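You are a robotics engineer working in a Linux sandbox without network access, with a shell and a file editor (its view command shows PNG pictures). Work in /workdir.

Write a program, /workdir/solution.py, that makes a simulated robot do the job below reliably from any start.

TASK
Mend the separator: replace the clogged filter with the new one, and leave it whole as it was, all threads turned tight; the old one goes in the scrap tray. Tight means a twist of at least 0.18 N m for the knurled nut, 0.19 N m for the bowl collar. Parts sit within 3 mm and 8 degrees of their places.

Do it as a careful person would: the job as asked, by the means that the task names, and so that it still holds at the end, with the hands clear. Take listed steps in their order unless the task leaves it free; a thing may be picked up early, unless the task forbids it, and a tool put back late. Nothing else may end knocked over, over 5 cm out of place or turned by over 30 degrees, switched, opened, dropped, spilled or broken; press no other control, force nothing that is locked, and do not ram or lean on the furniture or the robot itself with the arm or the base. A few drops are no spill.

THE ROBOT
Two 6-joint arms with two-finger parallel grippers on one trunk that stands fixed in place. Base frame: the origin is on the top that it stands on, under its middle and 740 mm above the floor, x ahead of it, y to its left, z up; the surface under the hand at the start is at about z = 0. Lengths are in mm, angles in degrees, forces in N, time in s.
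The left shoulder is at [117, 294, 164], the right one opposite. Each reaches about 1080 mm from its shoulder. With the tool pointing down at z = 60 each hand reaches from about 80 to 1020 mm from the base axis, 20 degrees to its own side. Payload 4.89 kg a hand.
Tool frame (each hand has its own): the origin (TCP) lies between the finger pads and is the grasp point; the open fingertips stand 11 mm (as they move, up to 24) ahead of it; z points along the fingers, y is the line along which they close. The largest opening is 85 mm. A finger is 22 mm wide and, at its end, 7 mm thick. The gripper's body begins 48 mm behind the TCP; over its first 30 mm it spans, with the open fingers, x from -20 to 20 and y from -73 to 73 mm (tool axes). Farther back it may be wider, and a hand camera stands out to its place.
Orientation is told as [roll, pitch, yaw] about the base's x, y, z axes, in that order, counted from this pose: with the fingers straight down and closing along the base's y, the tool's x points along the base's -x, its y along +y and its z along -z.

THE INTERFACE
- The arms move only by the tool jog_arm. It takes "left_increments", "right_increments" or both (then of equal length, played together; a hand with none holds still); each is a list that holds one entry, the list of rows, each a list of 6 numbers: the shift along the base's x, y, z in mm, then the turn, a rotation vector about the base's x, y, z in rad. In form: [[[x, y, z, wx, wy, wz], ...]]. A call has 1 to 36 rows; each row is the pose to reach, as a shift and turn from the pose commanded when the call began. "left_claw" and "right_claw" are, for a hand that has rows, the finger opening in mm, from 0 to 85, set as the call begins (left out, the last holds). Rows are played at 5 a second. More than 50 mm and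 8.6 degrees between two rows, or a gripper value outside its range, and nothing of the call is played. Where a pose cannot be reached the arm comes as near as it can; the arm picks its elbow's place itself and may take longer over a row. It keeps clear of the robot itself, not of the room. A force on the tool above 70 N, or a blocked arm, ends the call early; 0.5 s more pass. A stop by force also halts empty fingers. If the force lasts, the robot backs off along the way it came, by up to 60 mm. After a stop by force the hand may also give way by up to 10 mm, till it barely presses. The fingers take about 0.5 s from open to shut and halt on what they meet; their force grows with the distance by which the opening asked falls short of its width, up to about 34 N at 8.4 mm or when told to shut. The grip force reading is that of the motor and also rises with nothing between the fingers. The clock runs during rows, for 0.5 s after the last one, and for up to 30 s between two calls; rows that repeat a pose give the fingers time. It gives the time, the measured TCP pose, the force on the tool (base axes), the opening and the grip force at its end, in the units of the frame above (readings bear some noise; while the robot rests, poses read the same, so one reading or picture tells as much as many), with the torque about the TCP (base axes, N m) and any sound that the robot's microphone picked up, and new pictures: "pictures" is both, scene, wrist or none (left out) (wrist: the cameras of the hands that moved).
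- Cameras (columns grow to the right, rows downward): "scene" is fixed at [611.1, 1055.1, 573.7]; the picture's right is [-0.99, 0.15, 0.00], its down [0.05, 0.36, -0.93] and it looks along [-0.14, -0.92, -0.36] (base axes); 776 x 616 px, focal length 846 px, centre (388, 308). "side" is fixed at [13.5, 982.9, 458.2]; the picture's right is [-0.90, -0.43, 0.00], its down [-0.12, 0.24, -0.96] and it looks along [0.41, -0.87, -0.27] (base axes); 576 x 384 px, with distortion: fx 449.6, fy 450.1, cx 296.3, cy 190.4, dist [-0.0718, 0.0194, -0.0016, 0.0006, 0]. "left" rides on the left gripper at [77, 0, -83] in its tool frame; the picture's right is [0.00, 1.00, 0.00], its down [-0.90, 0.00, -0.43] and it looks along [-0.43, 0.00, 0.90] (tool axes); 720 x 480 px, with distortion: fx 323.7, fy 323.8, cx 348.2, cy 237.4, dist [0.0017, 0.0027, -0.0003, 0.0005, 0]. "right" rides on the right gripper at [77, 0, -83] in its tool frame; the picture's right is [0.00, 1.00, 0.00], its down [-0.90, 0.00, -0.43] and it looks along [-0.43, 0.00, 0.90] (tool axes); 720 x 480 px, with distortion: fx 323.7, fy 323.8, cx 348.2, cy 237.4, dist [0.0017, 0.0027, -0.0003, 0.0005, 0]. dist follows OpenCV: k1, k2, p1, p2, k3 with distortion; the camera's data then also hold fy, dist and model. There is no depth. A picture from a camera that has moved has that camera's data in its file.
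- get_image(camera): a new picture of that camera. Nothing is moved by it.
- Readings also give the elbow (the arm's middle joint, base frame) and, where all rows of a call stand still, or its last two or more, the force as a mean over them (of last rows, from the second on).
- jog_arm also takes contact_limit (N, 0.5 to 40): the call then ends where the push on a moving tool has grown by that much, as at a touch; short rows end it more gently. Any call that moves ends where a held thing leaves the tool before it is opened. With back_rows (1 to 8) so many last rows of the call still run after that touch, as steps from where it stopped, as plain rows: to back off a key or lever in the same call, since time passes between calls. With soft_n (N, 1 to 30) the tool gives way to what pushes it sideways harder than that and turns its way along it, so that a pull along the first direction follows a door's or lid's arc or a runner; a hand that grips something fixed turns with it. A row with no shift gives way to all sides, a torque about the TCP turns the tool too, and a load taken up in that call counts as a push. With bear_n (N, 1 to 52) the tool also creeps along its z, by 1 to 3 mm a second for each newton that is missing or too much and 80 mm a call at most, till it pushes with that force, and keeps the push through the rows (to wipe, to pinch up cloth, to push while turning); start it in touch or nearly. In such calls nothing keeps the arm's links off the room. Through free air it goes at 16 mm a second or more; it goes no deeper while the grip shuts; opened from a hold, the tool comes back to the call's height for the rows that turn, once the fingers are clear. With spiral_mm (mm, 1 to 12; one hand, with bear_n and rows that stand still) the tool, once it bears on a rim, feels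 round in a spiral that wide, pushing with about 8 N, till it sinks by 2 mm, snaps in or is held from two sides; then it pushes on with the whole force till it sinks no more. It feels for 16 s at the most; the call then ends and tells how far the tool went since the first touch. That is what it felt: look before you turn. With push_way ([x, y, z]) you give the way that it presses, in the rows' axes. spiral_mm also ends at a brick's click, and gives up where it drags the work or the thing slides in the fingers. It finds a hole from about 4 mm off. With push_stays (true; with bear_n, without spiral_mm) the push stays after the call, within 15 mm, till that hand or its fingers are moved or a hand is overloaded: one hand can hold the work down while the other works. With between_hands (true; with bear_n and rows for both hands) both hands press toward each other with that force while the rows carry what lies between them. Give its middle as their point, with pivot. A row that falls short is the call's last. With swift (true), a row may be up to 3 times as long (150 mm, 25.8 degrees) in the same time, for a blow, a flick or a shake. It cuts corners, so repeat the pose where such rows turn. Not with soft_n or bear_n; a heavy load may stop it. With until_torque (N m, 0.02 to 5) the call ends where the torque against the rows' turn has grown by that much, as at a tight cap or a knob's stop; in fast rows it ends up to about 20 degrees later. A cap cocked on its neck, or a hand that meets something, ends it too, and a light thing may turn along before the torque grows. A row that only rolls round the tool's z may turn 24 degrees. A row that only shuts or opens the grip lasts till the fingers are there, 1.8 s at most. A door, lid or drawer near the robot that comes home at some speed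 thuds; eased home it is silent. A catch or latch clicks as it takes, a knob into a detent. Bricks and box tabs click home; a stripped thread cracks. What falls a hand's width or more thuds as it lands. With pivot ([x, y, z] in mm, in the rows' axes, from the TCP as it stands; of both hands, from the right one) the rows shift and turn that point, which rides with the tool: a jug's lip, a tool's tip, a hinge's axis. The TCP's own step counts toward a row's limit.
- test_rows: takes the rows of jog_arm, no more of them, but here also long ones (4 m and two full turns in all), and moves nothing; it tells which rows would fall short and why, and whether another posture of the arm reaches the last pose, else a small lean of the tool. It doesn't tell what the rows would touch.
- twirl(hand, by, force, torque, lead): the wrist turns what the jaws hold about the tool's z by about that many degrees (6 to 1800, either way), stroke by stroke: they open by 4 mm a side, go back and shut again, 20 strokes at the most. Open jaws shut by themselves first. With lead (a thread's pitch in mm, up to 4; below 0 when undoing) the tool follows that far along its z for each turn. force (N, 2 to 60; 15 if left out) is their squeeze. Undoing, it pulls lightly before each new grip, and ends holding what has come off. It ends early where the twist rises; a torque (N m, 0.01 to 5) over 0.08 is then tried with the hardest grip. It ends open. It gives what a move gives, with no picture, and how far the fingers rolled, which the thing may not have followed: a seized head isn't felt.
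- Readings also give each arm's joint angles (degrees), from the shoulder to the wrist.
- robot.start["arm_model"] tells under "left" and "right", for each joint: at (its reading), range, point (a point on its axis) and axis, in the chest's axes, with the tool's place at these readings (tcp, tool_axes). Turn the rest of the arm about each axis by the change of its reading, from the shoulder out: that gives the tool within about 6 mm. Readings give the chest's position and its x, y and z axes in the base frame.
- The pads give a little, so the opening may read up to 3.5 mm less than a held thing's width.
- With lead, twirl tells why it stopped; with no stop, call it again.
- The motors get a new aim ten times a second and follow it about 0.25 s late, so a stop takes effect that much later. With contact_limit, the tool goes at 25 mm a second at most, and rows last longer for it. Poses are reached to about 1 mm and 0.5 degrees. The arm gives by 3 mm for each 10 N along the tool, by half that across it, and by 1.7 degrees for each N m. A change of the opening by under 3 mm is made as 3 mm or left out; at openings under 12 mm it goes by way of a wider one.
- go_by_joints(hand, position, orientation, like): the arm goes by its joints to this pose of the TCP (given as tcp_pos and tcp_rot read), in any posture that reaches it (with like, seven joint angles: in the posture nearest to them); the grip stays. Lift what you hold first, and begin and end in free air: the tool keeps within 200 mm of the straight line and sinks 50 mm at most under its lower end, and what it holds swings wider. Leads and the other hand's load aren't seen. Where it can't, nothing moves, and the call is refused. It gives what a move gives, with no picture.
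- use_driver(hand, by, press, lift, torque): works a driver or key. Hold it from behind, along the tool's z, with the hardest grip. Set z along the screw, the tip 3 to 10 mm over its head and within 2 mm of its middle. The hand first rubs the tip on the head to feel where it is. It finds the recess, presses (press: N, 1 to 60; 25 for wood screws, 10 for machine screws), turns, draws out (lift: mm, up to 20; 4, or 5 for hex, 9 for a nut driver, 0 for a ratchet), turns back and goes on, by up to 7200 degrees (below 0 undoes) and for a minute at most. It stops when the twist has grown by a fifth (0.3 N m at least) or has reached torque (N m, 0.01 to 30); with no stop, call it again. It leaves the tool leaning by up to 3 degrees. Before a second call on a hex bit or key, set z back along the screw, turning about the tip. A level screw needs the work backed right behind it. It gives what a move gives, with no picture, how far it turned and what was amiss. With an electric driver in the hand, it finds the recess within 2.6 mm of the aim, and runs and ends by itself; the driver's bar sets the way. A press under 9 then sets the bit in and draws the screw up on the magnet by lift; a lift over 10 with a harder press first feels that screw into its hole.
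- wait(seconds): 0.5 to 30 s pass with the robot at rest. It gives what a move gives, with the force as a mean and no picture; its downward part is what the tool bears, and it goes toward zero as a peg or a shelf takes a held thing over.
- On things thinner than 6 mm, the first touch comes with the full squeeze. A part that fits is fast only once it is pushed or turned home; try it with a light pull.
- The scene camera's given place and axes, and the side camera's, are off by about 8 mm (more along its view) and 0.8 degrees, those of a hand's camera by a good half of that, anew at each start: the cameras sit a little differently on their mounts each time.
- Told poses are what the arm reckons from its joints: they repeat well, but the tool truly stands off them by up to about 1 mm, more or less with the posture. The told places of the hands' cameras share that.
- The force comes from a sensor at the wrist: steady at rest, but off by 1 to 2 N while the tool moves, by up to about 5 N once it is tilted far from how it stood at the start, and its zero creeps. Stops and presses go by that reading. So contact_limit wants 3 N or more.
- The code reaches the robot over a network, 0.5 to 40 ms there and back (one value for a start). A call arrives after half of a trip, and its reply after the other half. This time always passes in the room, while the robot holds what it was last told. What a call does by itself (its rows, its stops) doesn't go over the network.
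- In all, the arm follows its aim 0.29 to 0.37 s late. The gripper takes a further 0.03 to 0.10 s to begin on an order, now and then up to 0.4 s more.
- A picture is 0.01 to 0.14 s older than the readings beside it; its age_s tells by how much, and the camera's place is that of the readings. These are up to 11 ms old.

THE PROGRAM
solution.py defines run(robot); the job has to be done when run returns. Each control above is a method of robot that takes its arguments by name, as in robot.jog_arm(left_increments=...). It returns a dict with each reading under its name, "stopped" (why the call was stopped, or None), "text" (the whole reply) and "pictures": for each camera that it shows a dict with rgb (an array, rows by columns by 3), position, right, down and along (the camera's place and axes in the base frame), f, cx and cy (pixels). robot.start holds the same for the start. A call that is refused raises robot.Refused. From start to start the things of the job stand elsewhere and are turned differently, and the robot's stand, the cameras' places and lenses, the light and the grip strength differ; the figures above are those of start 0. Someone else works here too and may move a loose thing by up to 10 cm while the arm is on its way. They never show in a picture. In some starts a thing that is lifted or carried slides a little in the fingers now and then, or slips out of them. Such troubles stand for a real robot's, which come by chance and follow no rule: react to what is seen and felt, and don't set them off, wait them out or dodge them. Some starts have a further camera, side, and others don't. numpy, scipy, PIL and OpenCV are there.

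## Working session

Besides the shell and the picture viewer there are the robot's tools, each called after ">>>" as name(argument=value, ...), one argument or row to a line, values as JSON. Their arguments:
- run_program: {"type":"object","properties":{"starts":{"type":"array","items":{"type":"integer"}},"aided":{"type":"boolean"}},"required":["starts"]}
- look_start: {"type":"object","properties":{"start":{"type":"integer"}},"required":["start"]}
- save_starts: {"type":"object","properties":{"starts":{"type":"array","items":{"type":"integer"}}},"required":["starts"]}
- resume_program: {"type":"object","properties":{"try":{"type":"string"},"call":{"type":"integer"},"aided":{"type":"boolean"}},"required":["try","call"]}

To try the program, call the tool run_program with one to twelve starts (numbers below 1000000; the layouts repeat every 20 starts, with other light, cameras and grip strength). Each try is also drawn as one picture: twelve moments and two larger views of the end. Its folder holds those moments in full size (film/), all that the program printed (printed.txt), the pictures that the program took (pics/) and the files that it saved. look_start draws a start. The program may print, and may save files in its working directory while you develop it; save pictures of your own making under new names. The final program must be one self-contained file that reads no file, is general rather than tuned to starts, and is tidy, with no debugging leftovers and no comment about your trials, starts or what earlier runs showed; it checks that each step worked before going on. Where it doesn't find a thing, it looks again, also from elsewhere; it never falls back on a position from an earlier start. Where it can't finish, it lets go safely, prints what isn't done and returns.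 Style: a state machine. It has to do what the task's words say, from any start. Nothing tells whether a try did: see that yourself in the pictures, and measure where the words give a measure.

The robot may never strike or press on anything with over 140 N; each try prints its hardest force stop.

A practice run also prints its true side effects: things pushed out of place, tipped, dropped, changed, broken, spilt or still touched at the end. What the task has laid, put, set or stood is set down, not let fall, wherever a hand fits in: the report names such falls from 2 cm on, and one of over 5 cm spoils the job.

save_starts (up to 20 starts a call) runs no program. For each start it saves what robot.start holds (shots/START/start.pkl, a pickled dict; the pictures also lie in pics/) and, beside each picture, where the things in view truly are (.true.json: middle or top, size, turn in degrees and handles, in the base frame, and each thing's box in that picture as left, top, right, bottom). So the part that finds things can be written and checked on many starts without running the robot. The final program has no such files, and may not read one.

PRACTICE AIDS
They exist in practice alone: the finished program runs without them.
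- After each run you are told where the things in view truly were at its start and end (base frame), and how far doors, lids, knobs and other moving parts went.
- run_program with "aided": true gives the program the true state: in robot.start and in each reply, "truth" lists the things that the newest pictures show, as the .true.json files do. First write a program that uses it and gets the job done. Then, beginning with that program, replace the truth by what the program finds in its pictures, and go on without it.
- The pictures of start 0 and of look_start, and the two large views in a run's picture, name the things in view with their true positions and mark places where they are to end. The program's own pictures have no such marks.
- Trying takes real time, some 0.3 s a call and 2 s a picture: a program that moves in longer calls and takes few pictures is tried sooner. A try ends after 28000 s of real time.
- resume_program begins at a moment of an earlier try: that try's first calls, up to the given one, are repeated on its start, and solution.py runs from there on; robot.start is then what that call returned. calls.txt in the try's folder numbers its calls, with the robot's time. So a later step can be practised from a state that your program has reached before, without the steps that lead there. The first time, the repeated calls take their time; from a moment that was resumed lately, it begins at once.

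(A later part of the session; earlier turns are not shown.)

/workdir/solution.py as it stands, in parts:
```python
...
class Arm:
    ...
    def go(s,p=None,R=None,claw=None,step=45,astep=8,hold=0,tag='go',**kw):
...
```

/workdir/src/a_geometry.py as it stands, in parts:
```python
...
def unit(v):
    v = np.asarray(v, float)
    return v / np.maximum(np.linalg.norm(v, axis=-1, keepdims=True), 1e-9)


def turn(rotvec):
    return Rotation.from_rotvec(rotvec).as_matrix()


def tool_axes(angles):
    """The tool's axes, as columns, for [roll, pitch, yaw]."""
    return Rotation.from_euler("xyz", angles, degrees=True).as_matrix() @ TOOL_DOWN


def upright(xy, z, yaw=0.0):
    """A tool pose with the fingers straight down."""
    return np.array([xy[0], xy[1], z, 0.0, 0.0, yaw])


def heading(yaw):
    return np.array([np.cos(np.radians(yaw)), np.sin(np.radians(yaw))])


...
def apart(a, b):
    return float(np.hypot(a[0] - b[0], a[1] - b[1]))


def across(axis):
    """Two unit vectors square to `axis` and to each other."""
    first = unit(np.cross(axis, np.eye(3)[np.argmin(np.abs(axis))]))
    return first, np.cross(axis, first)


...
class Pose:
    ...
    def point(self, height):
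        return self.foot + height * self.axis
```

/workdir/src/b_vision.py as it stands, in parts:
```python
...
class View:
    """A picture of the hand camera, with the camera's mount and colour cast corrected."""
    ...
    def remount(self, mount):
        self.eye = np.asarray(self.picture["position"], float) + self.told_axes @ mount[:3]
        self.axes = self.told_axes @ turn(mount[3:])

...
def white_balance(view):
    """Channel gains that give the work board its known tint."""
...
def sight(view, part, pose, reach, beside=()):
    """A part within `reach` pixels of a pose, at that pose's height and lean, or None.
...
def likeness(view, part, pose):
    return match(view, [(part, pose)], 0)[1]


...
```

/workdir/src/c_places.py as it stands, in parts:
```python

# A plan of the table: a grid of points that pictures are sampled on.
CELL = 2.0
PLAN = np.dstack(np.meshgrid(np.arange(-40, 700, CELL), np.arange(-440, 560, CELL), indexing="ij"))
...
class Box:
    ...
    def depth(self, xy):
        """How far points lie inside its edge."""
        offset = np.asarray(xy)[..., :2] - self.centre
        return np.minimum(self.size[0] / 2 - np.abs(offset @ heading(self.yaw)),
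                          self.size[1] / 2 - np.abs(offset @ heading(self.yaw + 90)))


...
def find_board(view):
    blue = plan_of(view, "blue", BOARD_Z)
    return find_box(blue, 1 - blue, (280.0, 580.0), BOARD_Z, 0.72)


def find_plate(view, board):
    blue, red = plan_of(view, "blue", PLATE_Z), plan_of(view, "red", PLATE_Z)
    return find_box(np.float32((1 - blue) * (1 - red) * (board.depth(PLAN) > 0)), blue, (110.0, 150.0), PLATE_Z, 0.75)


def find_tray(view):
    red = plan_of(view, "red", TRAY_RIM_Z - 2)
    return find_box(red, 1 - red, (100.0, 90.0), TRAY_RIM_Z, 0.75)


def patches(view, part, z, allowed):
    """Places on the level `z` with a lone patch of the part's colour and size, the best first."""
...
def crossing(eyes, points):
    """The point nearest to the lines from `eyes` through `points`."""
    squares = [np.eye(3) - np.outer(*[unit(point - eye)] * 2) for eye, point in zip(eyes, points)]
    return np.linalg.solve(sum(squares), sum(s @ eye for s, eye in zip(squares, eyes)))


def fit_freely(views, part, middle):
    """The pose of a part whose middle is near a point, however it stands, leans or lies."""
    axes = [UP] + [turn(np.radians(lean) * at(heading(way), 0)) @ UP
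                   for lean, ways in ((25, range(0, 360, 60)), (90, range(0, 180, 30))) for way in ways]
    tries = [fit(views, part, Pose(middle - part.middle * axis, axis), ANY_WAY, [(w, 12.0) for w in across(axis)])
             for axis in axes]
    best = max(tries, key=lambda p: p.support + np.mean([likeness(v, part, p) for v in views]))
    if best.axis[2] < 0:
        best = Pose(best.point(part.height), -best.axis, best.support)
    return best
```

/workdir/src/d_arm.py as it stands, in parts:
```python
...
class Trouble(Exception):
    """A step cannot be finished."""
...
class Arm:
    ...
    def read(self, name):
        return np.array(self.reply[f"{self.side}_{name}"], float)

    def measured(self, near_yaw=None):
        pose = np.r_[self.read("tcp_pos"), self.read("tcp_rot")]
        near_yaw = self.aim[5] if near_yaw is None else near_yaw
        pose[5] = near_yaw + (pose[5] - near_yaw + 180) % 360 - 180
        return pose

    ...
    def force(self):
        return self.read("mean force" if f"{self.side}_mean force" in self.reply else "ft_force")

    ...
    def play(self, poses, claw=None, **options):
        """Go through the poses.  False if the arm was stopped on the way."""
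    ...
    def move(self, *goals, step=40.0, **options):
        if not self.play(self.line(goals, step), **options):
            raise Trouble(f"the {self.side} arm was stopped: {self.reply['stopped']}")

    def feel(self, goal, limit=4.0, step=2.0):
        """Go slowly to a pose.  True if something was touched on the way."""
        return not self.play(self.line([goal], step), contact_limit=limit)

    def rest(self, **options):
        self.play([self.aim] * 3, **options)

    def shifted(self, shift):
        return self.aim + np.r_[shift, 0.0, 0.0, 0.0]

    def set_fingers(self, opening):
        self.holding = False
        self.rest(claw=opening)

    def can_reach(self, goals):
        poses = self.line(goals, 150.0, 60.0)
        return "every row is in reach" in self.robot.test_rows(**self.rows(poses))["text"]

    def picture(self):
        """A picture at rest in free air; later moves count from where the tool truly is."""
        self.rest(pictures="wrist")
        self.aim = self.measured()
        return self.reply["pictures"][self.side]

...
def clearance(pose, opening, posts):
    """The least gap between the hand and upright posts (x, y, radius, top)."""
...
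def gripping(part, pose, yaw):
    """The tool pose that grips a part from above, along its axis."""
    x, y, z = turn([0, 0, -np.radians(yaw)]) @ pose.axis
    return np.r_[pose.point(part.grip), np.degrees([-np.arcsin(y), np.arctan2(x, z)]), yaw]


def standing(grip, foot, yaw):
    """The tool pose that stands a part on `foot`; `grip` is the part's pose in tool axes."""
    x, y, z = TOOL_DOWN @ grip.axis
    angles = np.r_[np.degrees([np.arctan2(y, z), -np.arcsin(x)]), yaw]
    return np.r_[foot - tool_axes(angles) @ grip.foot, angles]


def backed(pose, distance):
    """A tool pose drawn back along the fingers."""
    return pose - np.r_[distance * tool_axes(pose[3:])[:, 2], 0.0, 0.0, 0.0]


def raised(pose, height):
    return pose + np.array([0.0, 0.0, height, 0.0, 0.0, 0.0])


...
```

View /workdir/v.png

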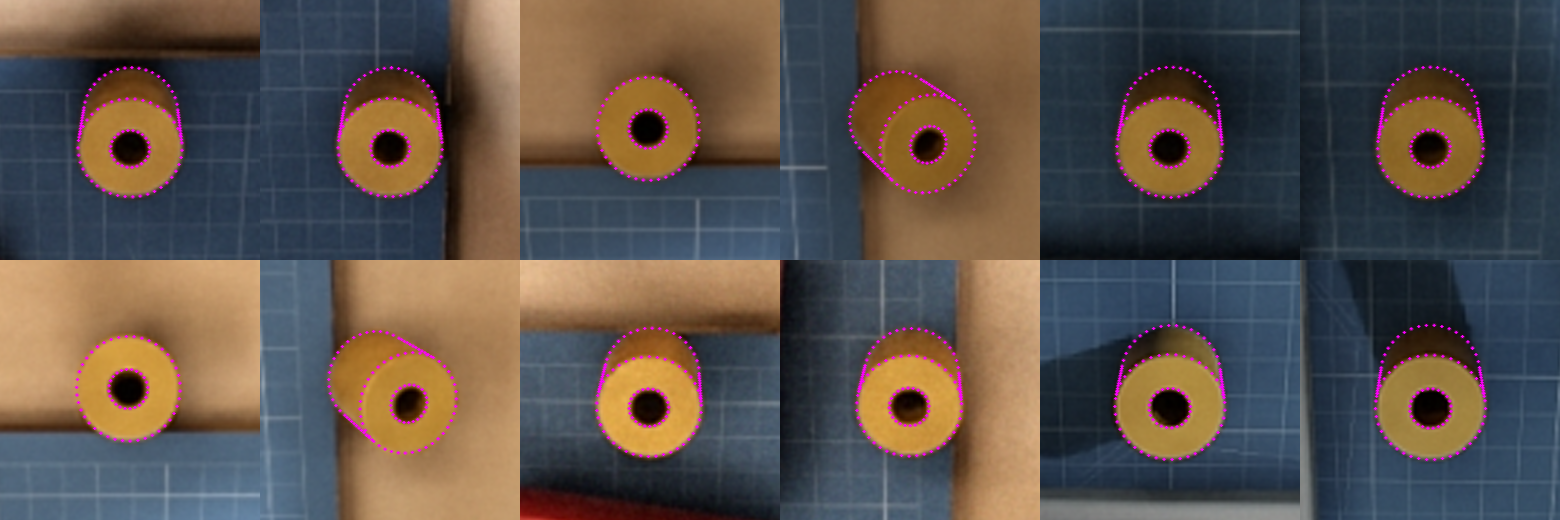

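```bash
cd /workdir && python3 - <<'EOF'
c=open('src/c_places.py').read()
i=c.index('def fit_freely')
c=c[:i]+'''def fit_freely(views, part, point):
    """The pose of a part whose middle or upper face is near a point, however it stands, leans or lies."""

    def refined(pose):
        return fit(views, part, pose, ANY_WAY, [(way, 12.0) for way in across(pose.axis)])

    axes = [UP] + [turn(np.radians(lean) * at(heading(way), 0)) @ UP
                   for lean, ways in ((25, range(0, 360, 60)), (90, range(0, 180, 30))) for way in ways]
    tries = [refined(Pose(point - sunk * UP - part.middle * axis, axis))
             for axis in axes for sunk in (0.0, part.height - part.middle)]
    best = refined(max(tries, key=lambda p: p.support + 0.5 * np.mean([likeness(v, part, p) for v in views])))
    return best if best.axis[2] >= 0 else Pose(best.point(part.height), -best.axis, best.support)
'''
open('src/c_places.py','w').write(c)
EOF
cat > src/e_bench.py <<'EOF'


# ----------------------------------------------------------------------------- bench

LOOKOUTS = [upright(xy, 400.0, yaw) for xy, yaw in
            (((280, 40), 0), ((380, 60), 0), ((300, -100), 0), ((340, 40), 90), ((340, 40), -90))]
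YAWS = sorted(np.arange(-105.0, 196.0, 15.0), key=abs)


class Bench:
    """What is known of the table, and how the right hand looks at it and moves things on it."""

    def __init__(self, robot):
        self.arm = Arm(robot, "right")
        self.mount, self.gains = np.zeros(6), np.ones(3)
        self.board = self.plate = self.tray = self.hub = None
        self.stack = [OLD, BAFFLE, NUT, BOWL]       # what is on the head, from below
        self.loose = {}                             # part: where it was last seen
        self.held = self.grip = None                # the part in the hand, and its pose in tool axes

    # Getting about.

    def posts(self, but=None):
        """All that the hand has to keep off, as upright posts (x, y, radius, top)."""
        grid = PLAN[::3, ::3].reshape(-1, 2)
        posts = [(*self.hub, 40, 52), (*self.hub, 26, 76), (*self.hub, 24, self.summit())]
        posts += [(*(self.hub + side * heading(self.plate.yaw + 90)), 9, 42) for side in (-45, 45)]
        posts += [(*xy, 3, PLATE_Z) for xy in grid[self.plate.depth(grid) > 0]]
        posts += [(*xy, 3, TRAY_RIM_Z) for xy in grid[np.abs(self.tray.depth(grid) - 3) < 3.5]]
        for part, pose in self.loose.items():
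            if part is BOWL and but is not BOWL:
                posts += [(*pose.point(h)[:2], 29, pose.point(h)[2] + 15) for h in (10, 45, 80)]
            elif part is not but:
                posts.append((*pose.point(part.middle)[:2], part.radius + 2, pose.point(part.middle)[2] + 16))
        back = self.board.centre[0] + self.board.size[0] / 2 + 12
        posts += [(back + z / 2.9, y, 0, z) for z in range(0, 280, 20) for y in self.hub[1] + np.arange(-260, 261, 20)]
        return np.array(posts, float)

    def summit(self):
        return BOWL.seat + BOWL.height if BOWL in self.stack else STEM_TOP

    def safe_height(self):
        """The TCP height at which hand and load pass over everything."""
        load = self.grip.foot[2] + (12 if self.held is BOWL else 2) if self.held else 0.0
        return self.summit() + max(24.0, load) + 10

    def route(self, goal):
        here, height = self.arm.aim, self.safe_height()
        if apart(here, goal) < 6 and np.abs(here[3:] - goal[3:]).max() < 6:
            return [goal]
        legs = [raised(pose, max(0.0, height - pose[2])) for pose in (here, goal)]
        return [leg for leg, low in zip(legs, (here, goal)) if leg[2] > low[2]] + [goal]

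    def travel(self, goal, **options):
        self.arm.move(*self.route(goal), **options)

    def best_pose(self, poses, opening, but=None, least=2.0):
        """Of tool poses, in order of liking, the first in reach that leaves the hand room."""
        posts = self.posts(but)
        gaps = [min(clearance(pose, opening, posts), 10.0) for pose in poses]
        for index in np.argsort(-np.floor(gaps), kind="stable"):
            if gaps[index] >= least and self.arm.can_reach(self.route(poses[index])):
                return poses[index]
        return None

    def look(self, goal=None):
        if goal is not None:
            self.travel(goal)
        return View(self.arm.picture(), self.mount, self.gains)

    # Finding the separator, the tray and the parts.

    def survey(self):
        """Find the board, the separator's plate and the tray from above."""
        for lookout in LOOKOUTS:
            self.arm.move(raised(self.arm.aim, max(0.0, 300 - self.arm.aim[2])), lookout)
            self.gains = white_balance(View(self.arm.picture()))
            view = View(self.arm.reply["pictures"]["right"], self.mount, self.gains)
            self.board, self.tray = find_board(view), find_tray(view)
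            self.plate = self.board and find_plate(view, self.board)
            if self.plate and self.tray:
                self.hub = self.plate.centre.copy()
                return view
        raise Trouble("the separator and the scrap tray are not both to be seen")

    def note(self, view, part):
        """Keep in mind where a picture shows a loose part."""
        found = patches(view, part, BOARD_Z + part.height * 0.7, self.search_area(part))
        if found:
            self.loose[part] = Pose(at(found[0], BOARD_Z), UP)

    def search_area(self, part):
        area = (PLAN[..., 0] < self.board.centre[0] + self.board.size[0] / 2 + 20) & (self.board.depth(PLAN) > -160)
        return area & (self.plate.depth(PLAN) < 0)

    def sight_drain(self, view, reach):
        return sight(view, BOWL, Pose(at(self.hub, BOWL.seat), UP), reach, [(NUT, Pose(at(self.hub, NUT.seat), UP))])

    def calibrate(self):
        """Learn how the camera sits on the hand from views of the drain.  True if they agree."""
        views, sightings = [], []
        for offset, z, yaw in (((0, 0), 270, 0), ((50, -60), 205, 0), ((50, 60), 205, 0), ((0, 0), 190, -90),
                               ((0, 0), 190, 180), ((0, 0), 190, 90), ((0, 0), 190, 0)):
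            pose = upright(self.hub + offset, z, yaw)
            if not self.arm.can_reach([pose]):
                continue
            view = self.look(pose)
            drain = self.sight_drain(view, 32)
            if drain:
                views.append(view)
                sightings.append(drain)
            if len(views) == 1 and drain:
                self.hub = drain.foot[:2]
        if len(views) < 5:
            return False
        mount, hub, misses = calibrate(views, sightings)
        if np.sort(misses)[4] > 1.2 or misses[-1] > 1.2:
            return False
        self.mount, self.hub = mount, hub
        return True

    def centre_on_hub(self, view=None):
        """Measure the separator's axis anew, on the drain or on the stem's end."""
        for attempt in range(4):
            if view is None:
                view = self.look(upright(self.hub, self.safe_height() + (28 if self.held else 5), (0, 90, 0, -90)[attempt]))
            if BOWL in self.stack:
                found = self.sight_drain(view, 20)
            else:
                beside = [(part, Pose(at(self.hub, part.seat), UP)) for part in self.stack[-1:]]
                found = sight(view, STEM, Pose(at(self.hub, 0), UP), 12, beside)
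            if found:
                self.hub = found.foot[:2]
                return
            view = None
            if attempt == 1:
                self.survey()
        raise Trouble("the separator is not to be seen")

    def examine(self, part, xy):
        """The pose of a part near `xy`, from two sides, or None."""
        views, points = [], []
        level = BOARD_Z + (part.middle + part.height) / 2
        for yaws in ((105.0, 75.0, -75.0, -105.0), (0.0, 15.0, -15.0, 30.0)):
            height = max(self.safe_height(), level + 90)
            pose = self.best_pose([upright(xy, height, yaw) for yaw in yaws], self.arm.opening, part)
            if pose is None:
                return None
            view = self.look(pose)
            found = patches(view, part, level, np.linalg.norm(PLAN - xy, axis=-1) < 45)
            if not found:
                return None
            views.append(view)
            points.append(at(found[0], level))
        pose = fit_freely(views, part, crossing([v.eye for v in views], points))
        if pose.support < 0.55:
            return None
        floor = min((0.0, BOARD_Z, TRAY_FLOOR_Z, PLATE_Z), key=lambda z: abs(z - pose.foot[2]))
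        if pose.tilt < 6 and abs(floor - pose.foot[2]) < 3:
            pose = fit(views, part, Pose(at(pose.point(part.middle), floor), UP), LEVEL)
        return pose

    def locate(self, part):
        """Find a loose part: where it was last seen, or else anywhere on the table."""
        if part in self.loose:
            pose = self.examine(part, self.loose.pop(part).point(part.middle)[:2])
            if pose:
                self.loose[part] = pose
                return pose
        for lookout in LOOKOUTS:
            view = self.look(lookout)
            self.tray = find_tray(view) or self.tray
            for xy in patches(view, part, BOARD_Z + (part.middle + part.height) / 2, self.search_area(part))[:3]:
                pose = self.examine(part, xy)
                if pose:
                    self.loose[part] = pose
                    return pose
        raise Trouble(f"the {part.name} is not to be found")

    def free_spot(self, part):
        """A clear place on the board for a part, with the yaw at which the hand has room there."""
        radius, room = (29.0, 55.0) if part is BOWL else (part.radius, 30.0)
        grid = PLAN[::4, ::4].reshape(-1, 2)
        grid = grid[self.board.depth(grid) > radius + 14]
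        posts = self.posts(part)
        margin = np.where(posts[:, 3] > 90, 25, 0)
        gaps = (np.linalg.norm(grid[:, None] - posts[:, :2], axis=-1) - posts[:, 2] - margin).min(1) - radius
        merit = np.minimum(gaps, room) - 0.2 * np.linalg.norm(grid - self.hub, axis=1) - 1e3 * (self.tray.depth(grid) > 0)
        for _ in range(12):
            xy = grid[merit.argmax()]
            poses = [standing(self.grip, at(xy, BOARD_Z), yaw) for yaw in (0.0, 90.0, -90.0)]
            pose = self.best_pose(poses, part.width + 18, part, 8.0)
            if pose is not None:
                return xy, pose[5]
            merit[np.linalg.norm(grid - xy, axis=1) < 35] -= 1e3
        raise Trouble(f"there is no room for the {part.name}")

    # Taking and placing.

    def close_on(self, part, pose):
        """Shut the fingers on a part that has the given pose.  True if they hold it."""
        self.arm.set_fingers(0)
        if abs(self.arm.opening - part.width) > 3:
            self.arm.set_fingers(part.width + 18)
            return False
        tool = self.arm.measured()
        axes = tool_axes(tool[3:])
        foot, axis = axes.T @ (pose.foot - tool[:3]), axes.T @ pose.axis
        self.held, self.grip = part, Pose(foot * [1, 0, 1], unit(axis * [1, 0, 1]))
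        self.arm.holding = True
        return True

    def let_go(self):
        self.arm.set_fingers(min(85.0, self.arm.opening + 16))
        self.held = self.grip = None

    def check_grip(self, view):
        """Measure how the held part sits in the fingers."""
        tool = self.arm.measured()
        axes = tool_axes(tool[3:])
        pose = Pose(tool[:3] + axes @ self.grip.foot, axes @ self.grip.axis)
        found = fit([view], self.held, pose, [(axes[:, 0], 3.0), (axes[:, 1], 0.5), (axes[:, 2], 3.0)], [(axes[:, 1], 5.0)])
        self.seen_grip = Pose(axes.T @ (found.foot - tool[:3]), axes.T @ found.axis, found.support)

    def take_off(self, part):
        """Lift the topmost part off the separator."""
        for _ in range(3):
            self.centre_on_hub()
            seat = Pose(at(self.hub, part.seat), UP)
            goal = gripping(part, seat, 0.0)
            self.travel(upright(self.hub, self.safe_height()), claw=part.width + 18)
            if not self.arm.feel(goal, 8.0, 5.0) and self.close_on(part, seat):
                self.lift_off(part)
                return
        raise Trouble(f"the {part.name} cannot be gripped")

    def lift_off(self, part):
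        self.stack.remove(part)
        self.arm.move(self.arm.shifted([0, 0, 6]), step=3.0)
        self.arm.move(raised(self.arm.aim, self.safe_height() - self.arm.aim[2]), step=15.0)
        self.check_grip(self.look())

    def pick_up(self, part):
        """Take a loose part from the table."""
        for _ in range(6):
            pose = self.locate(part)
            opening = part.width + 18
            goal = self.best_pose([gripping(part, pose, yaw) for yaw in YAWS], opening, part)
            if goal is None:
                raise Trouble(f"the hand has no room at the {part.name}")
            self.travel(backed(goal, part.height - part.grip + 45), claw=opening)
            found = sight(self.look(), part, pose, 12)
            if found is None:
                continue
            goal = gripping(part, found, goal[5])
            self.arm.move(backed(goal, part.height - part.grip + 32))
            if not self.arm.feel(goal, 6.0, 4.0) and self.close_on(part, found):
                del self.loose[part]
                self.arm.move(self.arm.shifted([0, 0, 20]), step=10.0)
                self.check_grip(self.look())
                return
        raise Trouble(f"the {part.name} cannot be picked up")

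    def lower(self, xy, floor, yaw):
        """Stand the held part on a level and let go.  False if it met something higher up."""
        part = self.held
        self.arm.move(standing(self.grip, at(xy, floor + 26), yaw), step=25.0)
        self.check_grip(self.look())
        if not self.arm.feel(standing(self.grip, at(xy, floor + 6), yaw), 5.0, 4.0):
            self.arm.feel(standing(self.grip, at(xy, floor - 10), yaw), 4.0, 1.5)
        if self.foot_height() > floor + 5:
            return False
        self.let_go()
        self.loose[part] = Pose(at(xy, floor), UP)
        self.arm.move(self.arm.shifted([0, 0, part.height - part.grip + 35]), step=15.0)
        return True

    def foot_height(self):
        tool = self.arm.measured()
        return tool[2] + (tool_axes(tool[3:]) @ self.grip.foot)[2]

    def set_aside(self):
        """Stand the held part on a free place of the board."""
        for _ in range(3):
            xy, yaw = self.free_spot(self.held)
            self.travel(standing(self.grip, at(xy, BOARD_Z + 60), yaw))
            if self.lower(xy, BOARD_Z, yaw):
                return
        raise Trouble(f"the {self.held.name} cannot be set down")

    def put_on(self, depth):
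        """Slip the held part over the stem until its foot is at `depth` or lower."""
        part = self.held
        for offset in (0.0, 0.0, 0.8, -0.8, 1.6, -1.6):
            view = self.look(standing(self.grip, at(self.hub, STEM_TOP + (38 if part is not BOWL else 70)), 0.0))
            self.check_grip(view)
            self.centre_on_hub(view)
            xy = self.hub + [offset, 0]
            self.arm.move(standing(self.grip, at(xy, STEM_TOP + (5 if part is not BOWL else 15)), 0.0), step=20.0)
            self.arm.rest()
            self.arm.aim = self.arm.measured()
            if not self.arm.feel(standing(self.grip, at(xy, STEM_TOP - 5), 0.0), 4.0, 1.5):
                if not self.arm.feel(standing(self.grip, at(xy, min(depth + 4, STEM_TOP - 6)), 0.0), 5.0, 3.0):
                    self.arm.feel(standing(self.grip, at(xy, part.seat - 5), 0.0), 4.0, 1.5)
            if self.foot_height() < depth:
                self.stack.append(part)
                return
            self.arm.move(raised(self.arm.aim, STEM_TOP + 15 - self.foot_height()), step=10.0)
        raise Trouble(f"the {part.name} does not go on")

    def rise(self):
        self.arm.move(raised(self.arm.aim, max(0.0, self.safe_height() - self.arm.aim[2])), step=20.0)
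EOF
cat > src/f_job.py <<'EOF'


# ------------------------------------------------------------------------------- job

class Job(Bench):
    """The state machine.  Each state does one step, checks it and names the next."""

    STATES = ("prepare", "undo_collar", "remove_bowl", "remove_nut", "remove_baffle", "scrap_filter",
              "fit_filter", "fit_baffle", "fit_nut", "fit_bowl", "tighten_collar", "inspect")

    def __init__(self, robot):
        super().__init__(robot)
        self.idle_arm = Arm(robot, "left")

    # Threads.

    def grasp_thread(self, thread, yaw, undone):
        """Come in along the fingers to a threaded part."""
        pose = thread.pose(self.hub, yaw, undone)
        self.travel(backed(pose, 70 if thread.tilt else 25), claw=thread.width + 15)
        if self.arm.feel(pose, 8.0, 5.0):
            self.leave_thread(thread)
            raise Trouble(f"the hand cannot get at the {thread.name}")

    def leave_thread(self, thread):
        self.arm.set_fingers(thread.width + 15)
        self.held = self.grip = None
        self.arm.move(backed(self.arm.aim, 70 if thread.tilt else 25), step=20.0)

    def squeeze(self, thread):
        self.arm.set_fingers(0)
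        if abs(self.arm.opening - thread.width) > 3:
            raise Trouble(f"the fingers do not hold the {thread.name}")

    def stroke(self, thread, start, end, undone, stride=None, **options):
        """Turn from one yaw to another, following the thread's pitch."""
        count = int(np.ceil(abs(end - start) / (stride or thread.stride)))
        yaws = np.linspace(start, end, count + 1)[1:]
        return self.arm.play([thread.pose(self.hub, yaw, undone + yaw - start) for yaw in yaws], **options)

    def swing_back(self, thread, start, end, undone):
        self.arm.set_fingers(thread.width + 12)
        count = int(np.ceil(abs(end - start) / thread.stride))
        self.arm.play([thread.pose(self.hub, yaw, undone) for yaw in np.linspace(start, end, count + 1)])

    def comes_free(self):
        """Pull lightly: a part that is off its thread follows without resisting."""
        self.arm.rest()
        pose, before = self.arm.aim, self.arm.force[2]
        self.arm.play([raised(pose, h) for h in (1, 2, 2, 2, 2)])
        free = before - self.arm.force[2] < 2.5
        self.arm.play([raised(pose, 1), pose])
        return free

    def unscrew(self, thread):
        """Undo a threaded part; it ends free and in the fingers."""
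        low, high = thread.sweep
        self.centre_on_hub()
        self.grasp_thread(thread, low, 0.0)
        undone = 0.0
        while undone < 2.5 * thread.travel:
            self.squeeze(thread)
            self.stroke(thread, low, high, undone)
            undone += high - low
            if undone > 0.7 * thread.travel and self.comes_free():
                return
            self.swing_back(thread, high, low, undone)
        raise Trouble(f"the {thread.name} does not come undone")

    def screw_down(self, thread):
        """Run a threaded part down and tighten it; the open hand is about it at the sweep's end."""
        low, high = thread.sweep
        undone, brisk = thread.travel, True
        while undone > -1.5 * thread.travel:
            self.squeeze(thread)
            yaw = high
            if brisk:
                yaw = max(low, high - (undone - 0.14 * thread.travel))
                brisk = self.stroke(thread, high, yaw, undone - 120, until_torque=thread.goal) and yaw == low
                yaw = self.arm.aim[5]
                undone -= high - yaw
            twist = 0.0
            while yaw > low + 1 and twist < thread.goal:
                step = min(yaw - low, 3.0 if twist > 0.06 else 8.0)
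                self.stroke(thread, yaw, yaw - step, undone)
                yaw, undone = yaw - step, undone - step
                twist = self.arm.twist(self.hub) - np.interp(yaw, *self.slack)
                self.log_twist(thread, yaw, undone, twist)
            if twist > thread.needed:
                loaded = self.arm.twist(self.hub, 3)
                self.arm.set_fingers(thread.width + 12)
                twist = loaded - self.arm.twist(self.hub, 3)
                self.log_twist(thread, yaw, undone, twist)
                if twist > (thread.needed + thread.goal) / 2:
                    return
            self.swing_back(thread, yaw, high, undone)
        raise Trouble(f"the {thread.name} does not get tight")

    def log_twist(self, *a):
        pass

    def learn_slack(self, thread, undone):
        """Swing the open hand through a stroke and note what the torque sensor reads unloaded."""
        yaws, readings = np.linspace(*thread.sweep, 11), []
        for yaw in yaws:
            self.arm.move(thread.pose(self.hub, yaw, undone)) if yaw == yaws[0] else \
                self.stroke(thread, self.arm.aim[5], yaw, undone + 360)
            readings.append(self.arm.twist(self.hub, 2))
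        self.slack = (yaws, readings)

    # States.

    def prepare(self):
        self.idle_arm.move(raised(self.idle_arm.aim, max(0.0, 400 - self.idle_arm.aim[2])), upright((620, 560), 400))
        for _ in range(3):
            view = self.survey()
            if self.calibrate():
                view.remount(self.mount)
                self.note(view, NEW)
                return "undo_collar"
        raise Trouble("the camera cannot be calibrated on the separator")

    def undo_collar(self):
        self.unscrew(COLLAR_THREAD)
        self.leave_thread(COLLAR_THREAD)
        return "remove_bowl"

    def remove_bowl(self):
        self.take_off(BOWL)
        self.set_aside()
        return "remove_nut"

    def remove_nut(self):
        self.unscrew(NUT_THREAD)
        self.close_on(NUT, Pose(at(self.hub, NUT.seat + 7.4), UP))
        self.lift_off(NUT)
        self.set_aside()
        return "remove_baffle"

    def remove_baffle(self):
        self.take_off(BAFFLE)
        self.set_aside()
        return "scrap_filter"

    def scrap_filter(self):
        self.take_off(OLD)
        for _ in range(4):
            self.tray = find_tray(self.look(upright(self.tray.centre + [50, 0], 200)))
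            if self.tray is None:
                hub = self.hub
                self.survey()
                self.hub = hub
                continue
            poses = [standing(self.grip, at(self.tray.centre, TRAY_FLOOR_Z), yaw) for yaw in YAWS]
            pose = self.best_pose(poses, OLD.width + 18)
            self.travel(raised(pose, 60))
            if self.lower(self.tray.centre, TRAY_FLOOR_Z, pose[5]):
                return "fit_filter"
        raise Trouble("the clogged filter cannot be set in the tray")

    def fit_filter(self):
        self.pick_up(NEW)
        self.put_on(NEW.seat + 2.5)
        self.let_go()
        self.rise()
        return "fit_baffle"

    def fit_baffle(self):
        self.pick_up(BAFFLE)
        self.put_on(BAFFLE.seat + 2.5)
        self.let_go()
        self.rise()
        return "fit_nut"

    def fit_nut(self):
        self.pick_up(NUT)
        self.put_on(STEM_TOP - 4)
        self.let_go()
        self.arm.move(NUT_THREAD.pose(self.hub, 0.0, NUT_THREAD.travel))
        self.learn_slack(NUT_THREAD, NUT_THREAD.travel)
        self.screw_down(NUT_THREAD)
        self.leave_thread(NUT_THREAD)
        return "fit_bowl"

    def fit_bowl(self):
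        self.pick_up(BOWL)
        self.put_on(BOWL.seat + 2.5)
        self.let_go()
        self.rise()
        return "tighten_collar"

    def tighten_collar(self):
        self.centre_on_hub()
        self.grasp_thread(COLLAR_THREAD, COLLAR_THREAD.sweep[0], COLLAR_THREAD.travel)
        self.learn_slack(COLLAR_THREAD, COLLAR_THREAD.travel)
        self.screw_down(COLLAR_THREAD)
        self.leave_thread(COLLAR_THREAD)
        return "inspect"

    def inspect(self):
        self.look(upright(self.hub, 280))
        return "done"

    def run(self):
        state = self.STATES[0]
        while state != "done":
            try:
                state = getattr(self, state)()
            except (Trouble, Dropped) as trouble:
                print(f"Not done: {', '.join(self.STATES[self.STATES.index(state):])} ({trouble!r})")
                self.rise_after()
                return

    def rise_after(self):
        self.arm.holding = False
        self.arm.robot.wait(seconds=2)
        self.arm.move(raised(self.arm.aim, 100))
        self.look()


def run(robot):
    Job(robot).run()
EOF
cat > dev/debug.py <<'EOF'


# ---- practice logging
import functools, time as _time
np.set_printoptions(precision=1, suppress=True, linewidth=200)
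_N = [0]; _LOG = open('log.txt', 'w')
def _log(*a):
    print(_N[0], *a, file=_LOG, flush=True)
def _fmt(v):
    if isinstance(v, Pose): return f"P({v.foot} t{v.tilt:.1f} ax{np.round(v.axis[:2]*57.3,1)} s{v.support:.2f})"
    if isinstance(v, (Part, Thread)): return v.name
    if isinstance(v, View): return 'view'
    if isinstance(v, (tuple, list)): return '(' + ' '.join(map(_fmt, v)) + ')'
    if isinstance(v, float): return f"{v:.2f}"
    return str(v)
class _Spy:
    def __init__(s, r): s._r = r; s.start = r.start; s.Refused = r.Refused; s.seen = {}
    def __getattr__(s, n):
        def f(**k):
            o = getattr(s._r, n)(**k); _N[0] += 1
            if n == 'test_rows': return o
            h = 'left' if 'left_increments' in k else 'right'
            heard = [l for l in o['text'].split('\n') if 'heard' in l]
            if o.get('stopped') or heard: _log('   !', o.get('clock'), (o.get('stopped') or '')[:90], heard, o.get(h + '_tcp_pos'), o.get(h + '_ft_force'), o.get(h + '_grip_width'))
            if o.get('pictures') and o.get('truth'):
                for t in o['truth']:
                    if 'centre' not in t: continue
                    now = (t['centre'], t['tilt']); old = s.seen.get(t['name'])
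                    if old is None or np.abs(np.subtract(now[0], old[0])).max() > 1.5 or abs(now[1] - old[1]) > 1.5:
                        if old is not None or t['name'] in ('new filter', 'separator head', 'scrap tray'): _log('   T', t['name'], now, 'yaw', t['yaw'], 'tcp', o.get(h + '_tcp_pos'))
                        s.seen[t['name']] = now
            return o
        return f
def _wrap(cls, name, after=None):
    g = getattr(cls, name)
    @functools.wraps(g)
    def f(self, *a, **k):
        if name in Job.STATES: _log('==', name, self.arm.reply['clock'])
        r = g(self, *a, **k)
        if name not in Job.STATES: _log('  ', name, _fmt(a), '->', _fmt(r), after(self) if after else '')
        return r
    setattr(cls, name, f)
for _n in Job.STATES: _wrap(Job, _n)
for _n, _a in dict(calibrate=lambda s: f"{s.hub} mount {s.mount.round(5).tolist()} gains {s.gains.round(3).tolist()}", centre_on_hub=lambda s: s.hub, examine=None, free_spot=None,
                   close_on=lambda s: f"w{s.arm.opening} {_fmt(s.grip)}", check_grip=lambda s: _fmt(s.seen_grip), lower=None, put_on=lambda s: s.foot_height(),
                   comes_free=None, log_twist=None, learn_slack=lambda s: [round(x, 2) for x in s.slack[1]]).items():
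    if hasattr(Job, _n): _wrap(Job, _n, _a)
_run = run
def run(robot):
    _run(_Spy(robot))
EOF
cat > mk.sh <<'EOF'
#!/bin/sh
# mk.sh [debug]
cat /workdir/src/*.py > /workdir/solution.py
[ -n "$1" ] && cat /workdir/dev/debug.py >> /workdir/solution.py
python3 -m py_compile /workdir/solution.py && wc -l /workdir/solution.py
EOF
chmod +x mk.sh; ./mk.sh d
```

```text
1242 /workdir/solution.py
```

>>> run_program(
  starts=[0],
  aided=true,
)

```text
start 0: the program ran to its end; ended at 1395 s after 914 calls; force stops 0; side effects: trap bowl is still touched; picture: runs/015_start0/film.png
truly, at the start (base frame, mm): vane ring middle [290.0, 145.0, 72.0], turned -90.0 degrees; new filter middle [166.0, 42.0, 22.0], turned 57.0 degrees; baffle disc middle [290.0, 145.0, 108.0], turned -86.0 degrees; separator bowl middle [290.0, 145.0, 108.0], turned -90.0 degrees; knurled nut middle [290.0, 145.0, 119.0], turned -90.0 degrees; bowl collar middle [290.0, 145.0, 62.0], turned -90.0 degrees; clogged filter middle [290.0, 145.0, 90.0], turned -90.0 degrees; trap scrap top [251.0, -43.0, 12.0], turned 168.0 degrees; separator leaflet middle [551.0, 160.0, 133.0], turned -89.0 degrees; separator head middle [290.0, 145.0, 68.0], turned -90.0 degrees; scrap tray middle [251.0, -43.0, 19.0], turned 168.0 degrees; work board middle [290.0, 145.0, 4.0], turned -90.0 degrees
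truly, at the end (base frame, mm): vane ring middle [288.0, 145.0, 72.0], turned -103.0 degrees; new filter middle [288.0, 145.0, 90.0], turned 33.0 degrees; baffle disc middle [289.0, 145.0, 108.0], turned 12.0 degrees; separator bowl middle [289.0, 146.0, 322.0], turned -180.0 degrees; knurled nut middle [288.0, 145.0, 119.0], turned 45.0 degrees; bowl collar middle [289.0, 146.0, 276.0], turned -173.0 degrees; clogged filter middle [250.0, -41.0, 26.0], turned -45.0 degrees; trap scrap top [250.0, -43.0, 12.0], turned 167.0 degrees; separator head middle [288.0, 145.0, 68.0], turned -91.0 degrees; work board middle [289.0, 145.0, 4.0], turned -90.0 degrees; separator leaflet middle [551.0, 160.0, 133.0], turned -89.0 degrees; scrap tray middle [250.0, -43.0, 19.0], turned 167.0 degrees
Not done: fit_bowl, tighten_collar, inspect (Trouble('the separator is not to be seen'))
```

```bash
cd /workdir; cut -c1-190 runs/015_start0/log.txt | grep -v "comes_free () -> False" | head -170
```

```text
0 == prepare 0.0
3    T new filter ([166.0, 42.0, 22.0], 0) yaw 57.0 tcp [280.2, 39.5, 400.0]
3    T separator head ([290.0, 145.0, 68.0], 0) yaw -90.0 tcp [280.2, 39.5, 400.0]
3    T scrap tray ([251.0, -43.0, 19.0], 0) yaw 168.0 tcp [280.2, 39.5, 400.0]
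22    calibrate () -> True [291.  145.7] mount [-0.04831, -1.60488, -4.30581, -0.00289, 0.00487, -0.00452] gains [1.016, 0.997, 0.985]
22 == undo_collar 31.9
24    centre_on_hub () -> None [290.9 145.5]
111    comes_free () -> True 
113 == remove_bowl 238.3
115    T bowl collar ([290.0, 144.0, 68.0], 0) yaw -84.0 tcp [290.8, 145.2, 192.0]
115    centre_on_hub () -> None [290.5 145.3]
118    close_on (bowl P([290.5 145.3  62. ] t0.0 ax[0. 0.] s0.00)) -> True w41.9 P([ 0.1 -0.  56. ] t179.9 ax[0.1 0. ] s0.00)
121    T separator bowl ([289.0, 145.0, 195.0], 0) yaw -90.0 tcp [290.5, 145.0, 205.2]
121    T bowl collar ([290.0, 144.0, 148.0], 0) yaw -84.0 tcp [290.5, 145.0, 205.2]
121    check_grip (view) -> None P([-1.3  0.1 56.8] t179.5 ax[0.5 0. ] s0.92)
125    free_spot (bowl) -> ([328. 304.] 0.00) 
128    T separator bowl ([327.0, 304.0, 80.0], 0) yaw -90.0 tcp [328.2, 304.4, 90.3]
128    T bowl collar ([327.0, 304.0, 34.0], 0) yaw -84.0 tcp [328.2, 304.4, 90.3]
128    check_grip (view) -> None P([ 2.7 -0.1 56.9] t177.5 ax[-2.5 -0. ] s0.94)
130    ! 266.1 stopped in row 7 (right hand): the force on the tool changed by as much as was asked; the  [] [328.0, 304.4, 64.0] [-1.5, 0.5, 0.5] 41.9
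132    lower ([328. 304.] 8.00 0.00) -> True 
132 == remove_nut 269.7
134    T separator bowl ([327.0, 304.0, 54.0], 0) yaw -90.0 tcp [290.8, 144.5, 165.6]
134    T bowl collar ([327.0, 304.0, 18.0], 0) yaw -84.0 tcp [290.8, 144.5, 165.6]
134    centre_on_hub () -> None [289.3 145. ]
182    comes_free () -> True 
183    close_on (knurled nut P([289.3 145.  120.4] t0.0 ax[0. 0.] s0.00)) -> True w26.9 P([-0.4  0.  24.4] t179.9 ax[-0.1 -0. ] s0.00)
186    T knurled nut ([289.0, 145.0, 145.0], 0) yaw 177.0 tcp [289.6, 144.8, 163.5]
186    check_grip (view) -> None P([ 0.2  0.  24.6] t179.7 ax[-0.3 -0. ] s0.85)
187    free_spot (knurled nut) -> ([192. 144.] 90.00) 
190    T knurled nut ([191.0, 143.0, 40.0], 0) yaw 88.0 tcp [191.7, 143.6, 58.8]
190    check_grip (view) -> None P([-0.1  0.1 24.8] t179.8 ax[0.2 0. ] s0.64)
192    ! 401.0 stopped in row 7 (right hand): the force on the tool changed by as much as was asked; the  [] [191.7, 144.0, 32.4] [-1.0, 0.6, 1.3] 26.9
194    lower ([192. 144.] 8.00 90.00) -> True 
194 == remove_baffle 403.8
196    T knurled nut ([191.0, 143.0, 14.0], 0) yaw 88.0 tcp [289.5, 145.0, 165.7]
196    centre_on_hub () -> None [289.3 145. ]
199    close_on (baffle disc P([289.3 145.  104. ] t0.0 ax[0. 0.] s0.00)) -> True w30.7 P([ 0.2  0.  24.6] t180.0 ax[ 0. -0.] s0.00)
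202    T baffle disc ([289.0, 145.0, 144.0], 0) yaw -86.0 tcp [289.4, 145.0, 163.7]
202    check_grip (view) -> None P([-2.3  0.  27.4] t179.7 ax[ 0.3 -0. ] s0.89)
203    free_spot (baffle disc) -> ([392. 144.] 90.00) 
206    T baffle disc ([391.0, 144.0, 39.0], 0) yaw 4.0 tcp [392.1, 144.4, 58.9]
206    check_grip (view) -> None P([-2.1 -0.2 27.3] t180.0 ax[ 0. -0.] s0.89)
208    ! 428.9 stopped in row 7 (right hand): the force on the tool changed by as much as was asked; the  [] [392.2, 144.5, 32.5] [-0.3, 0.3, 1.1] 30.7
210    lower ([392. 144.] 8.00 90.00) -> True 
210 == scrap_filter 431.7
212    T baffle disc ([391.0, 144.0, 13.0], 0) yaw 5.0 tcp [289.2, 144.3, 165.9]
212    centre_on_hub () -> None [289.1 145.4]
215    close_on (clogged filter P([289.1 145.4  76. ] t0.0 ax[0. 0.] s0.00)) -> True w25.9 P([-0.1 -0.  31.1] t179.9 ax[ 0.1 -0. ] s0.00)
218    T clogged filter ([289.0, 145.0, 153.0], 0) yaw -90.0 tcp [288.9, 145.6, 169.9]
218    check_grip (view) -> None P([-2.2 -0.3 32.8] t179.8 ax[-0.2  0. ] s0.79)
220    T clogged filter ([302.0, -42.0, 183.0], 0) yaw -91.0 tcp [302.2, -41.9, 200.4]
224    T clogged filter ([252.0, -42.0, 52.0], 0) yaw -45.0 tcp [252.1, -42.1, 68.9]
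224    check_grip (view) -> None P([-2.9 -0.  33.2] t179.8 ax[0.2 0. ] s0.59)
226    ! 460.4 stopped in row 7 (right hand): the force on the tool changed by as much as was asked; the  [] [251.7, -41.6, 43.1] [0.1, 1.0, 0.9] 25.9
228    lower ([252. -42.] 12.00 45.00) -> True 
228 == fit_filter 463.4
231    T clogged filter ([251.0, -42.0, 26.0], 0) yaw -45.0 tcp [165.6, 43.6, 160.7]
234    examine (new filter [166.  44.]) -> P([166.   42.9   8. ] t0.0 ax[0. 0.] s0.85) 
240    close_on (new filter P([166.6  42.7   8. ] t0.0 ax[0. 0.] s0.90)) -> True w25.9 P([-0.3  0.  31.3] t179.9 ax[-0.1  0. ] s0.00)
242    T new filter ([166.0, 42.0, 42.0], 0) yaw 57.0 tcp [166.1, 42.7, 59.1]
242    check_grip (view) -> None P([-1.3 -0.1 33. ] t178.7 ax[-1.3 -0. ] s0.84)
244    T new filter ([288.0, 145.0, 179.0], 0) yaw 57.0 tcp [288.7, 145.1, 196.4]
244    check_grip (view) -> None P([-1.9 -0.1 33.7] t178.7 ax[-1.3  0. ] s0.82)
244    centre_on_hub (view) -> None [289.2 145.1]
248    ! 495.2 stopped in row 6 (right hand): the force on the tool changed by as much as was asked; the  [] [289.3, 145.0, 143.3] [0.8, 0.6, -0.6] 25.9
251    check_grip (view) -> None P([-1.9 -0.3 33.7] t179.0 ax[-1.  0.] s0.86)
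251    centre_on_hub (view) -> None [289.3 145.2]
255    ! 507.5 stopped in row 13 (right hand): the force on the tool changed by as much as was asked; the [] [289.1, 145.1, 121.9] [0.4, 0.6, -0.7] 25.9
258    check_grip (view) -> None P([-1.9  0.2 33.7] t179.1 ax[-0.9  0. ] s0.85)
258    centre_on_hub (view) -> None [289.2 145.3]
263    ! 522.6 stopped in row 7 (right hand): the force on the tool changed by as much as was asked; the  [] [289.7, 145.5, 107.2] [-0.2, 0.4, 1.3] 25.9
263    put_on (78.50) -> None 75.90019069396683
265 == fit_baffle 525.6
268    T new filter ([289.0, 145.0, 90.0], 0) yaw 57.0 tcp [391.3, 144.1, 160.8]
271    examine (baffle disc [392. 144.]) -> P([393.  145.2   7.5] t7.9 ax[-7.6 -2.2] s0.75) 
276    ! 544.1 stopped in row 6 (right hand): the force on the tool changed by as much as was asked; the  [] [390.0, 143.8, 33.0] [-1.2, -0.1, 1.8] 48.6
282    examine (baffle disc [392.4 145.1]) -> P([392.6 144.9   8.6] t6.1 ax[-6.1 -0.5] s0.69) 
288    close_on (baffle disc P([393.2 144.5   8.6] t6.1 ax[-6.1 -0.5] s0.74)) -> True w30.7 P([ 0.7 -0.  25.3] t179.9 ax[ 0.1 -0. ] s0.00)
290    T baffle disc ([392.0, 146.0, 31.0], 0) yaw 5.0 tcp [391.7, 144.7, 52.3]
290    check_grip (view) -> None P([-1.1  0.3 29.8] t177.6 ax[-2.4  0. ] s0.89)
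292    T baffle disc ([287.0, 144.0, 169.0], 6) yaw 49.0 tcp [289.2, 144.9, 191.0]
292    check_grip (view) -> None P([-1.   0.2 28.8] t178.5 ax[-1.5 -0. ] s0.77)
292    centre_on_hub (view) -> None [289.  145.1]
295    ! 577.7 stopped in row 6 (right hand): the force on the tool changed by as much as was asked; the  [] [289.4, 145.2, 153.4] [-0.9, 0.1, 1.3] 30.7
298    check_grip (view) -> None P([-1.1  0.4 28.7] t179.1 ax[-0.9  0. ] s0.79)
298    centre_on_hub (view) -> None [289.  145.4]
301    ! 585.9 stopped in row 6 (right hand): the force on the tool changed by as much as was asked; the  [] [289.8, 145.5, 153.5] [-0.1, 0.9, 1.3] 30.7
304    check_grip (view) -> None P([-1.2  0.5 28.3] t179.5 ax[-0.5 -0. ] s0.76)
304    centre_on_hub (view) -> None [289.  145.3]
309    ! 598.1 stopped in row 6 (right hand): the force on the tool changed by as much as was asked; the  [] [291.1, 145.3, 131.4] [-1.2, -0.3, 1.8] 30.7
309    put_on (106.50) -> None 106.05407430794038
311 == fit_nut 600.9
314    T baffle disc ([289.0, 145.0, 109.0], 0) yaw 49.0 tcp [191.3, 144.2, 160.8]
317    examine (knurled nut [192. 144.]) -> P([191.8 145.5   8.5] t7.3 ax[-1.8 -7.1] s0.83) 
323    close_on (knurled nut P([192.  145.1   8.5] t7.3 ax[-1.8 -7.1] s0.74)) -> True w27.5 P([-0.3  0.  26.5] t179.7 ax[ 0.3 -0. ] s0.00)
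325    T knurled nut ([191.0, 143.0, 33.0], 0) yaw 88.0 tcp [191.1, 141.3, 53.7]
325    check_grip (view) -> None P([-0.2  0.5 27.5] t178.5 ax[-1.5  0. ] s0.59)
327    T knurled nut ([288.0, 146.0, 171.0], 7) yaw 87.0 tcp [288.2, 146.0, 191.4]
327    check_grip (view) -> None P([-0.8  0.3 27.4] t178.7 ax[-1.3  0. ] s0.61)
327    centre_on_hub (view) -> None [289.1 145.2]
332    ! 633.7 stopped in row 4 (right hand): the force on the tool changed by as much as was asked; the  [] [289.4, 145.2, 147.8] [-0.1, 1.0, 0.9] 27.2
332    put_on (123.00) -> None 121.28971032558772
367    learn_slack (knurled nut 2140.00) -> None [0.01, 0.01, 0.01, -0.01, 0.01, 0.0, -0.0, 0.01, 0.0, 0.0, 0.02]
395    log_twist (knurled nut -48.40 291.60 0.02) -> None 
397    log_twist (knurled nut -56.40 283.60 0.02) -> None 
399    log_twist (knurled nut -64.40 275.60 0.02) -> None 
401    log_twist (knurled nut -72.40 267.60 0.01) -> None 
403    log_twist (knurled nut -80.40 259.60 0.03) -> None 
405    log_twist (knurled nut -88.40 251.60 0.01) -> None 
407    log_twist (knurled nut -90.00 250.00 0.01) -> None 
412    log_twist (knurled nut 172.00 242.00 0.01) -> None 
414    log_twist (knurled nut 164.00 234.00 0.00) -> None 
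416    log_twist (knurled nut 156.00 226.00 0.02) -> None 
418    log_twist (knurled nut 148.00 218.00 0.03) -> None 
420    log_twist (knurled nut 140.00 210.00 0.04) -> None 
422    log_twist (knurled nut 132.00 202.00 0.03) -> None 
424    log_twist (knurled nut 124.00 194.00 0.03) -> None 
426    log_twist (knurled nut 116.00 186.00 0.03) -> None 
428    log_twist (knurled nut 108.00 178.00 0.00) -> None 
430    log_twist (knurled nut 100.00 170.00 0.03) -> None 
432    log_twist (knurled nut 92.00 162.00 0.01) -> None 
434    log_twist (knurled nut 84.00 154.00 0.01) -> None 
436    log_twist (knurled nut 76.00 146.00 0.03) -> None 
438    log_twist (knurled nut 68.00 138.00 0.04) -> None 
440    log_twist (knurled nut 60.00 130.00 0.03) -> None 
442    log_twist (knurled nut 52.00 122.00 0.03) -> None 
444    log_twist (knurled nut 44.00 114.00 0.03) -> None 
446    log_twist (knurled nut 36.00 106.00 0.02) -> None 
448    log_twist (knurled nut 28.00 98.00 0.03) -> None 
450    log_twist (knurled nut 20.00 90.00 0.03) -> None 
452    log_twist (knurled nut 12.00 82.00 0.03) -> None 
454    log_twist (knurled nut 4.00 74.00 0.03) -> None 
456    log_twist (knurled nut -4.00 66.00 0.03) -> None 
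458    log_twist (knurled nut -12.00 58.00 0.02) -> None 
460    log_twist (knurled nut -20.00 50.00 0.04) -> None 
462    log_twist (knurled nut -28.00 42.00 0.00) -> None 
464    log_twist (knurled nut -36.00 34.00 0.02) -> None 
466    log_twist (knurled nut -44.00 26.00 0.02) -> None 
468    log_twist (knurled nut -52.00 18.00 -0.00) -> None 
470    log_twist (knurled nut -60.00 10.00 0.01) -> None 
472    log_twist (knurled nut -68.00 2.00 0.02) -> None 
474    log_twist (knurled nut -76.00 -6.00 0.06) -> None 
476    log_twist (knurled nut -84.00 -14.00 0.13) -> None 
478    log_twist (knurled nut -87.00 -17.00 0.06) -> None 
480    log_twist (knurled nut -90.00 -20.00 0.20) -> None 
487    log_twist (knurled nut -90.00 -20.00 0.08) -> None 
492    log_twist (knurled nut 172.00 -28.00 0.25) -> None 
494    log_twist (knurled nut 169.00 -31.00 0.15) -> None 
496    log_twist (knurled nut 166.00 -34.00 0.12) -> None 
498    log_twist (knurled nut 163.00 -37.00 0.16) -> None 
500    log_twist (knurled nut 160.00 -40.00 0.16) -> None 
502    log_twist (knurled nut 157.00 -43.00 0.06) -> None 
504    log_twist (knurled nut 149.00 -51.00 0.09) -> None 
506    log_twist (knurled nut 146.00 -54.00 0.15) -> None 
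508    log_twist (knurled nut 143.00 -57.00 0.25) -> None 
510    log_twist (knurled nut 140.00 -60.00 0.23) -> None 
512    log_twist (knurled nut 137.00 -63.00 0.18) -> None 
514    log_twist (knurled nut 134.00 -66.00 0.20) -> None 
516    log_twist (knurled nut 131.00 -69.00 0.19) -> None 
518    log_twist (knurled nut 128.00 -72.00 0.18) -> None 
520    log_twist (knurled nut 125.00 -75.00 0.14) -> None 
522    log_twist (knurled nut 122.00 -78.00 0.17) -> None 
524    log_twist (knurled nut 119.00 -81.00 0.05) -> None 
526    log_twist (knurled nut 111.00 -89.00 0.17) -> None 
528    log_twist (knurled nut 108.00 -92.00 0.19) -> None 
530    log_twist (knurled nut 105.00 -95.00 0.26) -> None 
532    log_twist (knurled nut 102.00 -98.00 0.13) -> None 
534    log_twist (knurled nut 99.00 -101.00 0.14) -> None 
536    log_twist (knurled nut 96.00 -104.00 0.14) -> None 
```

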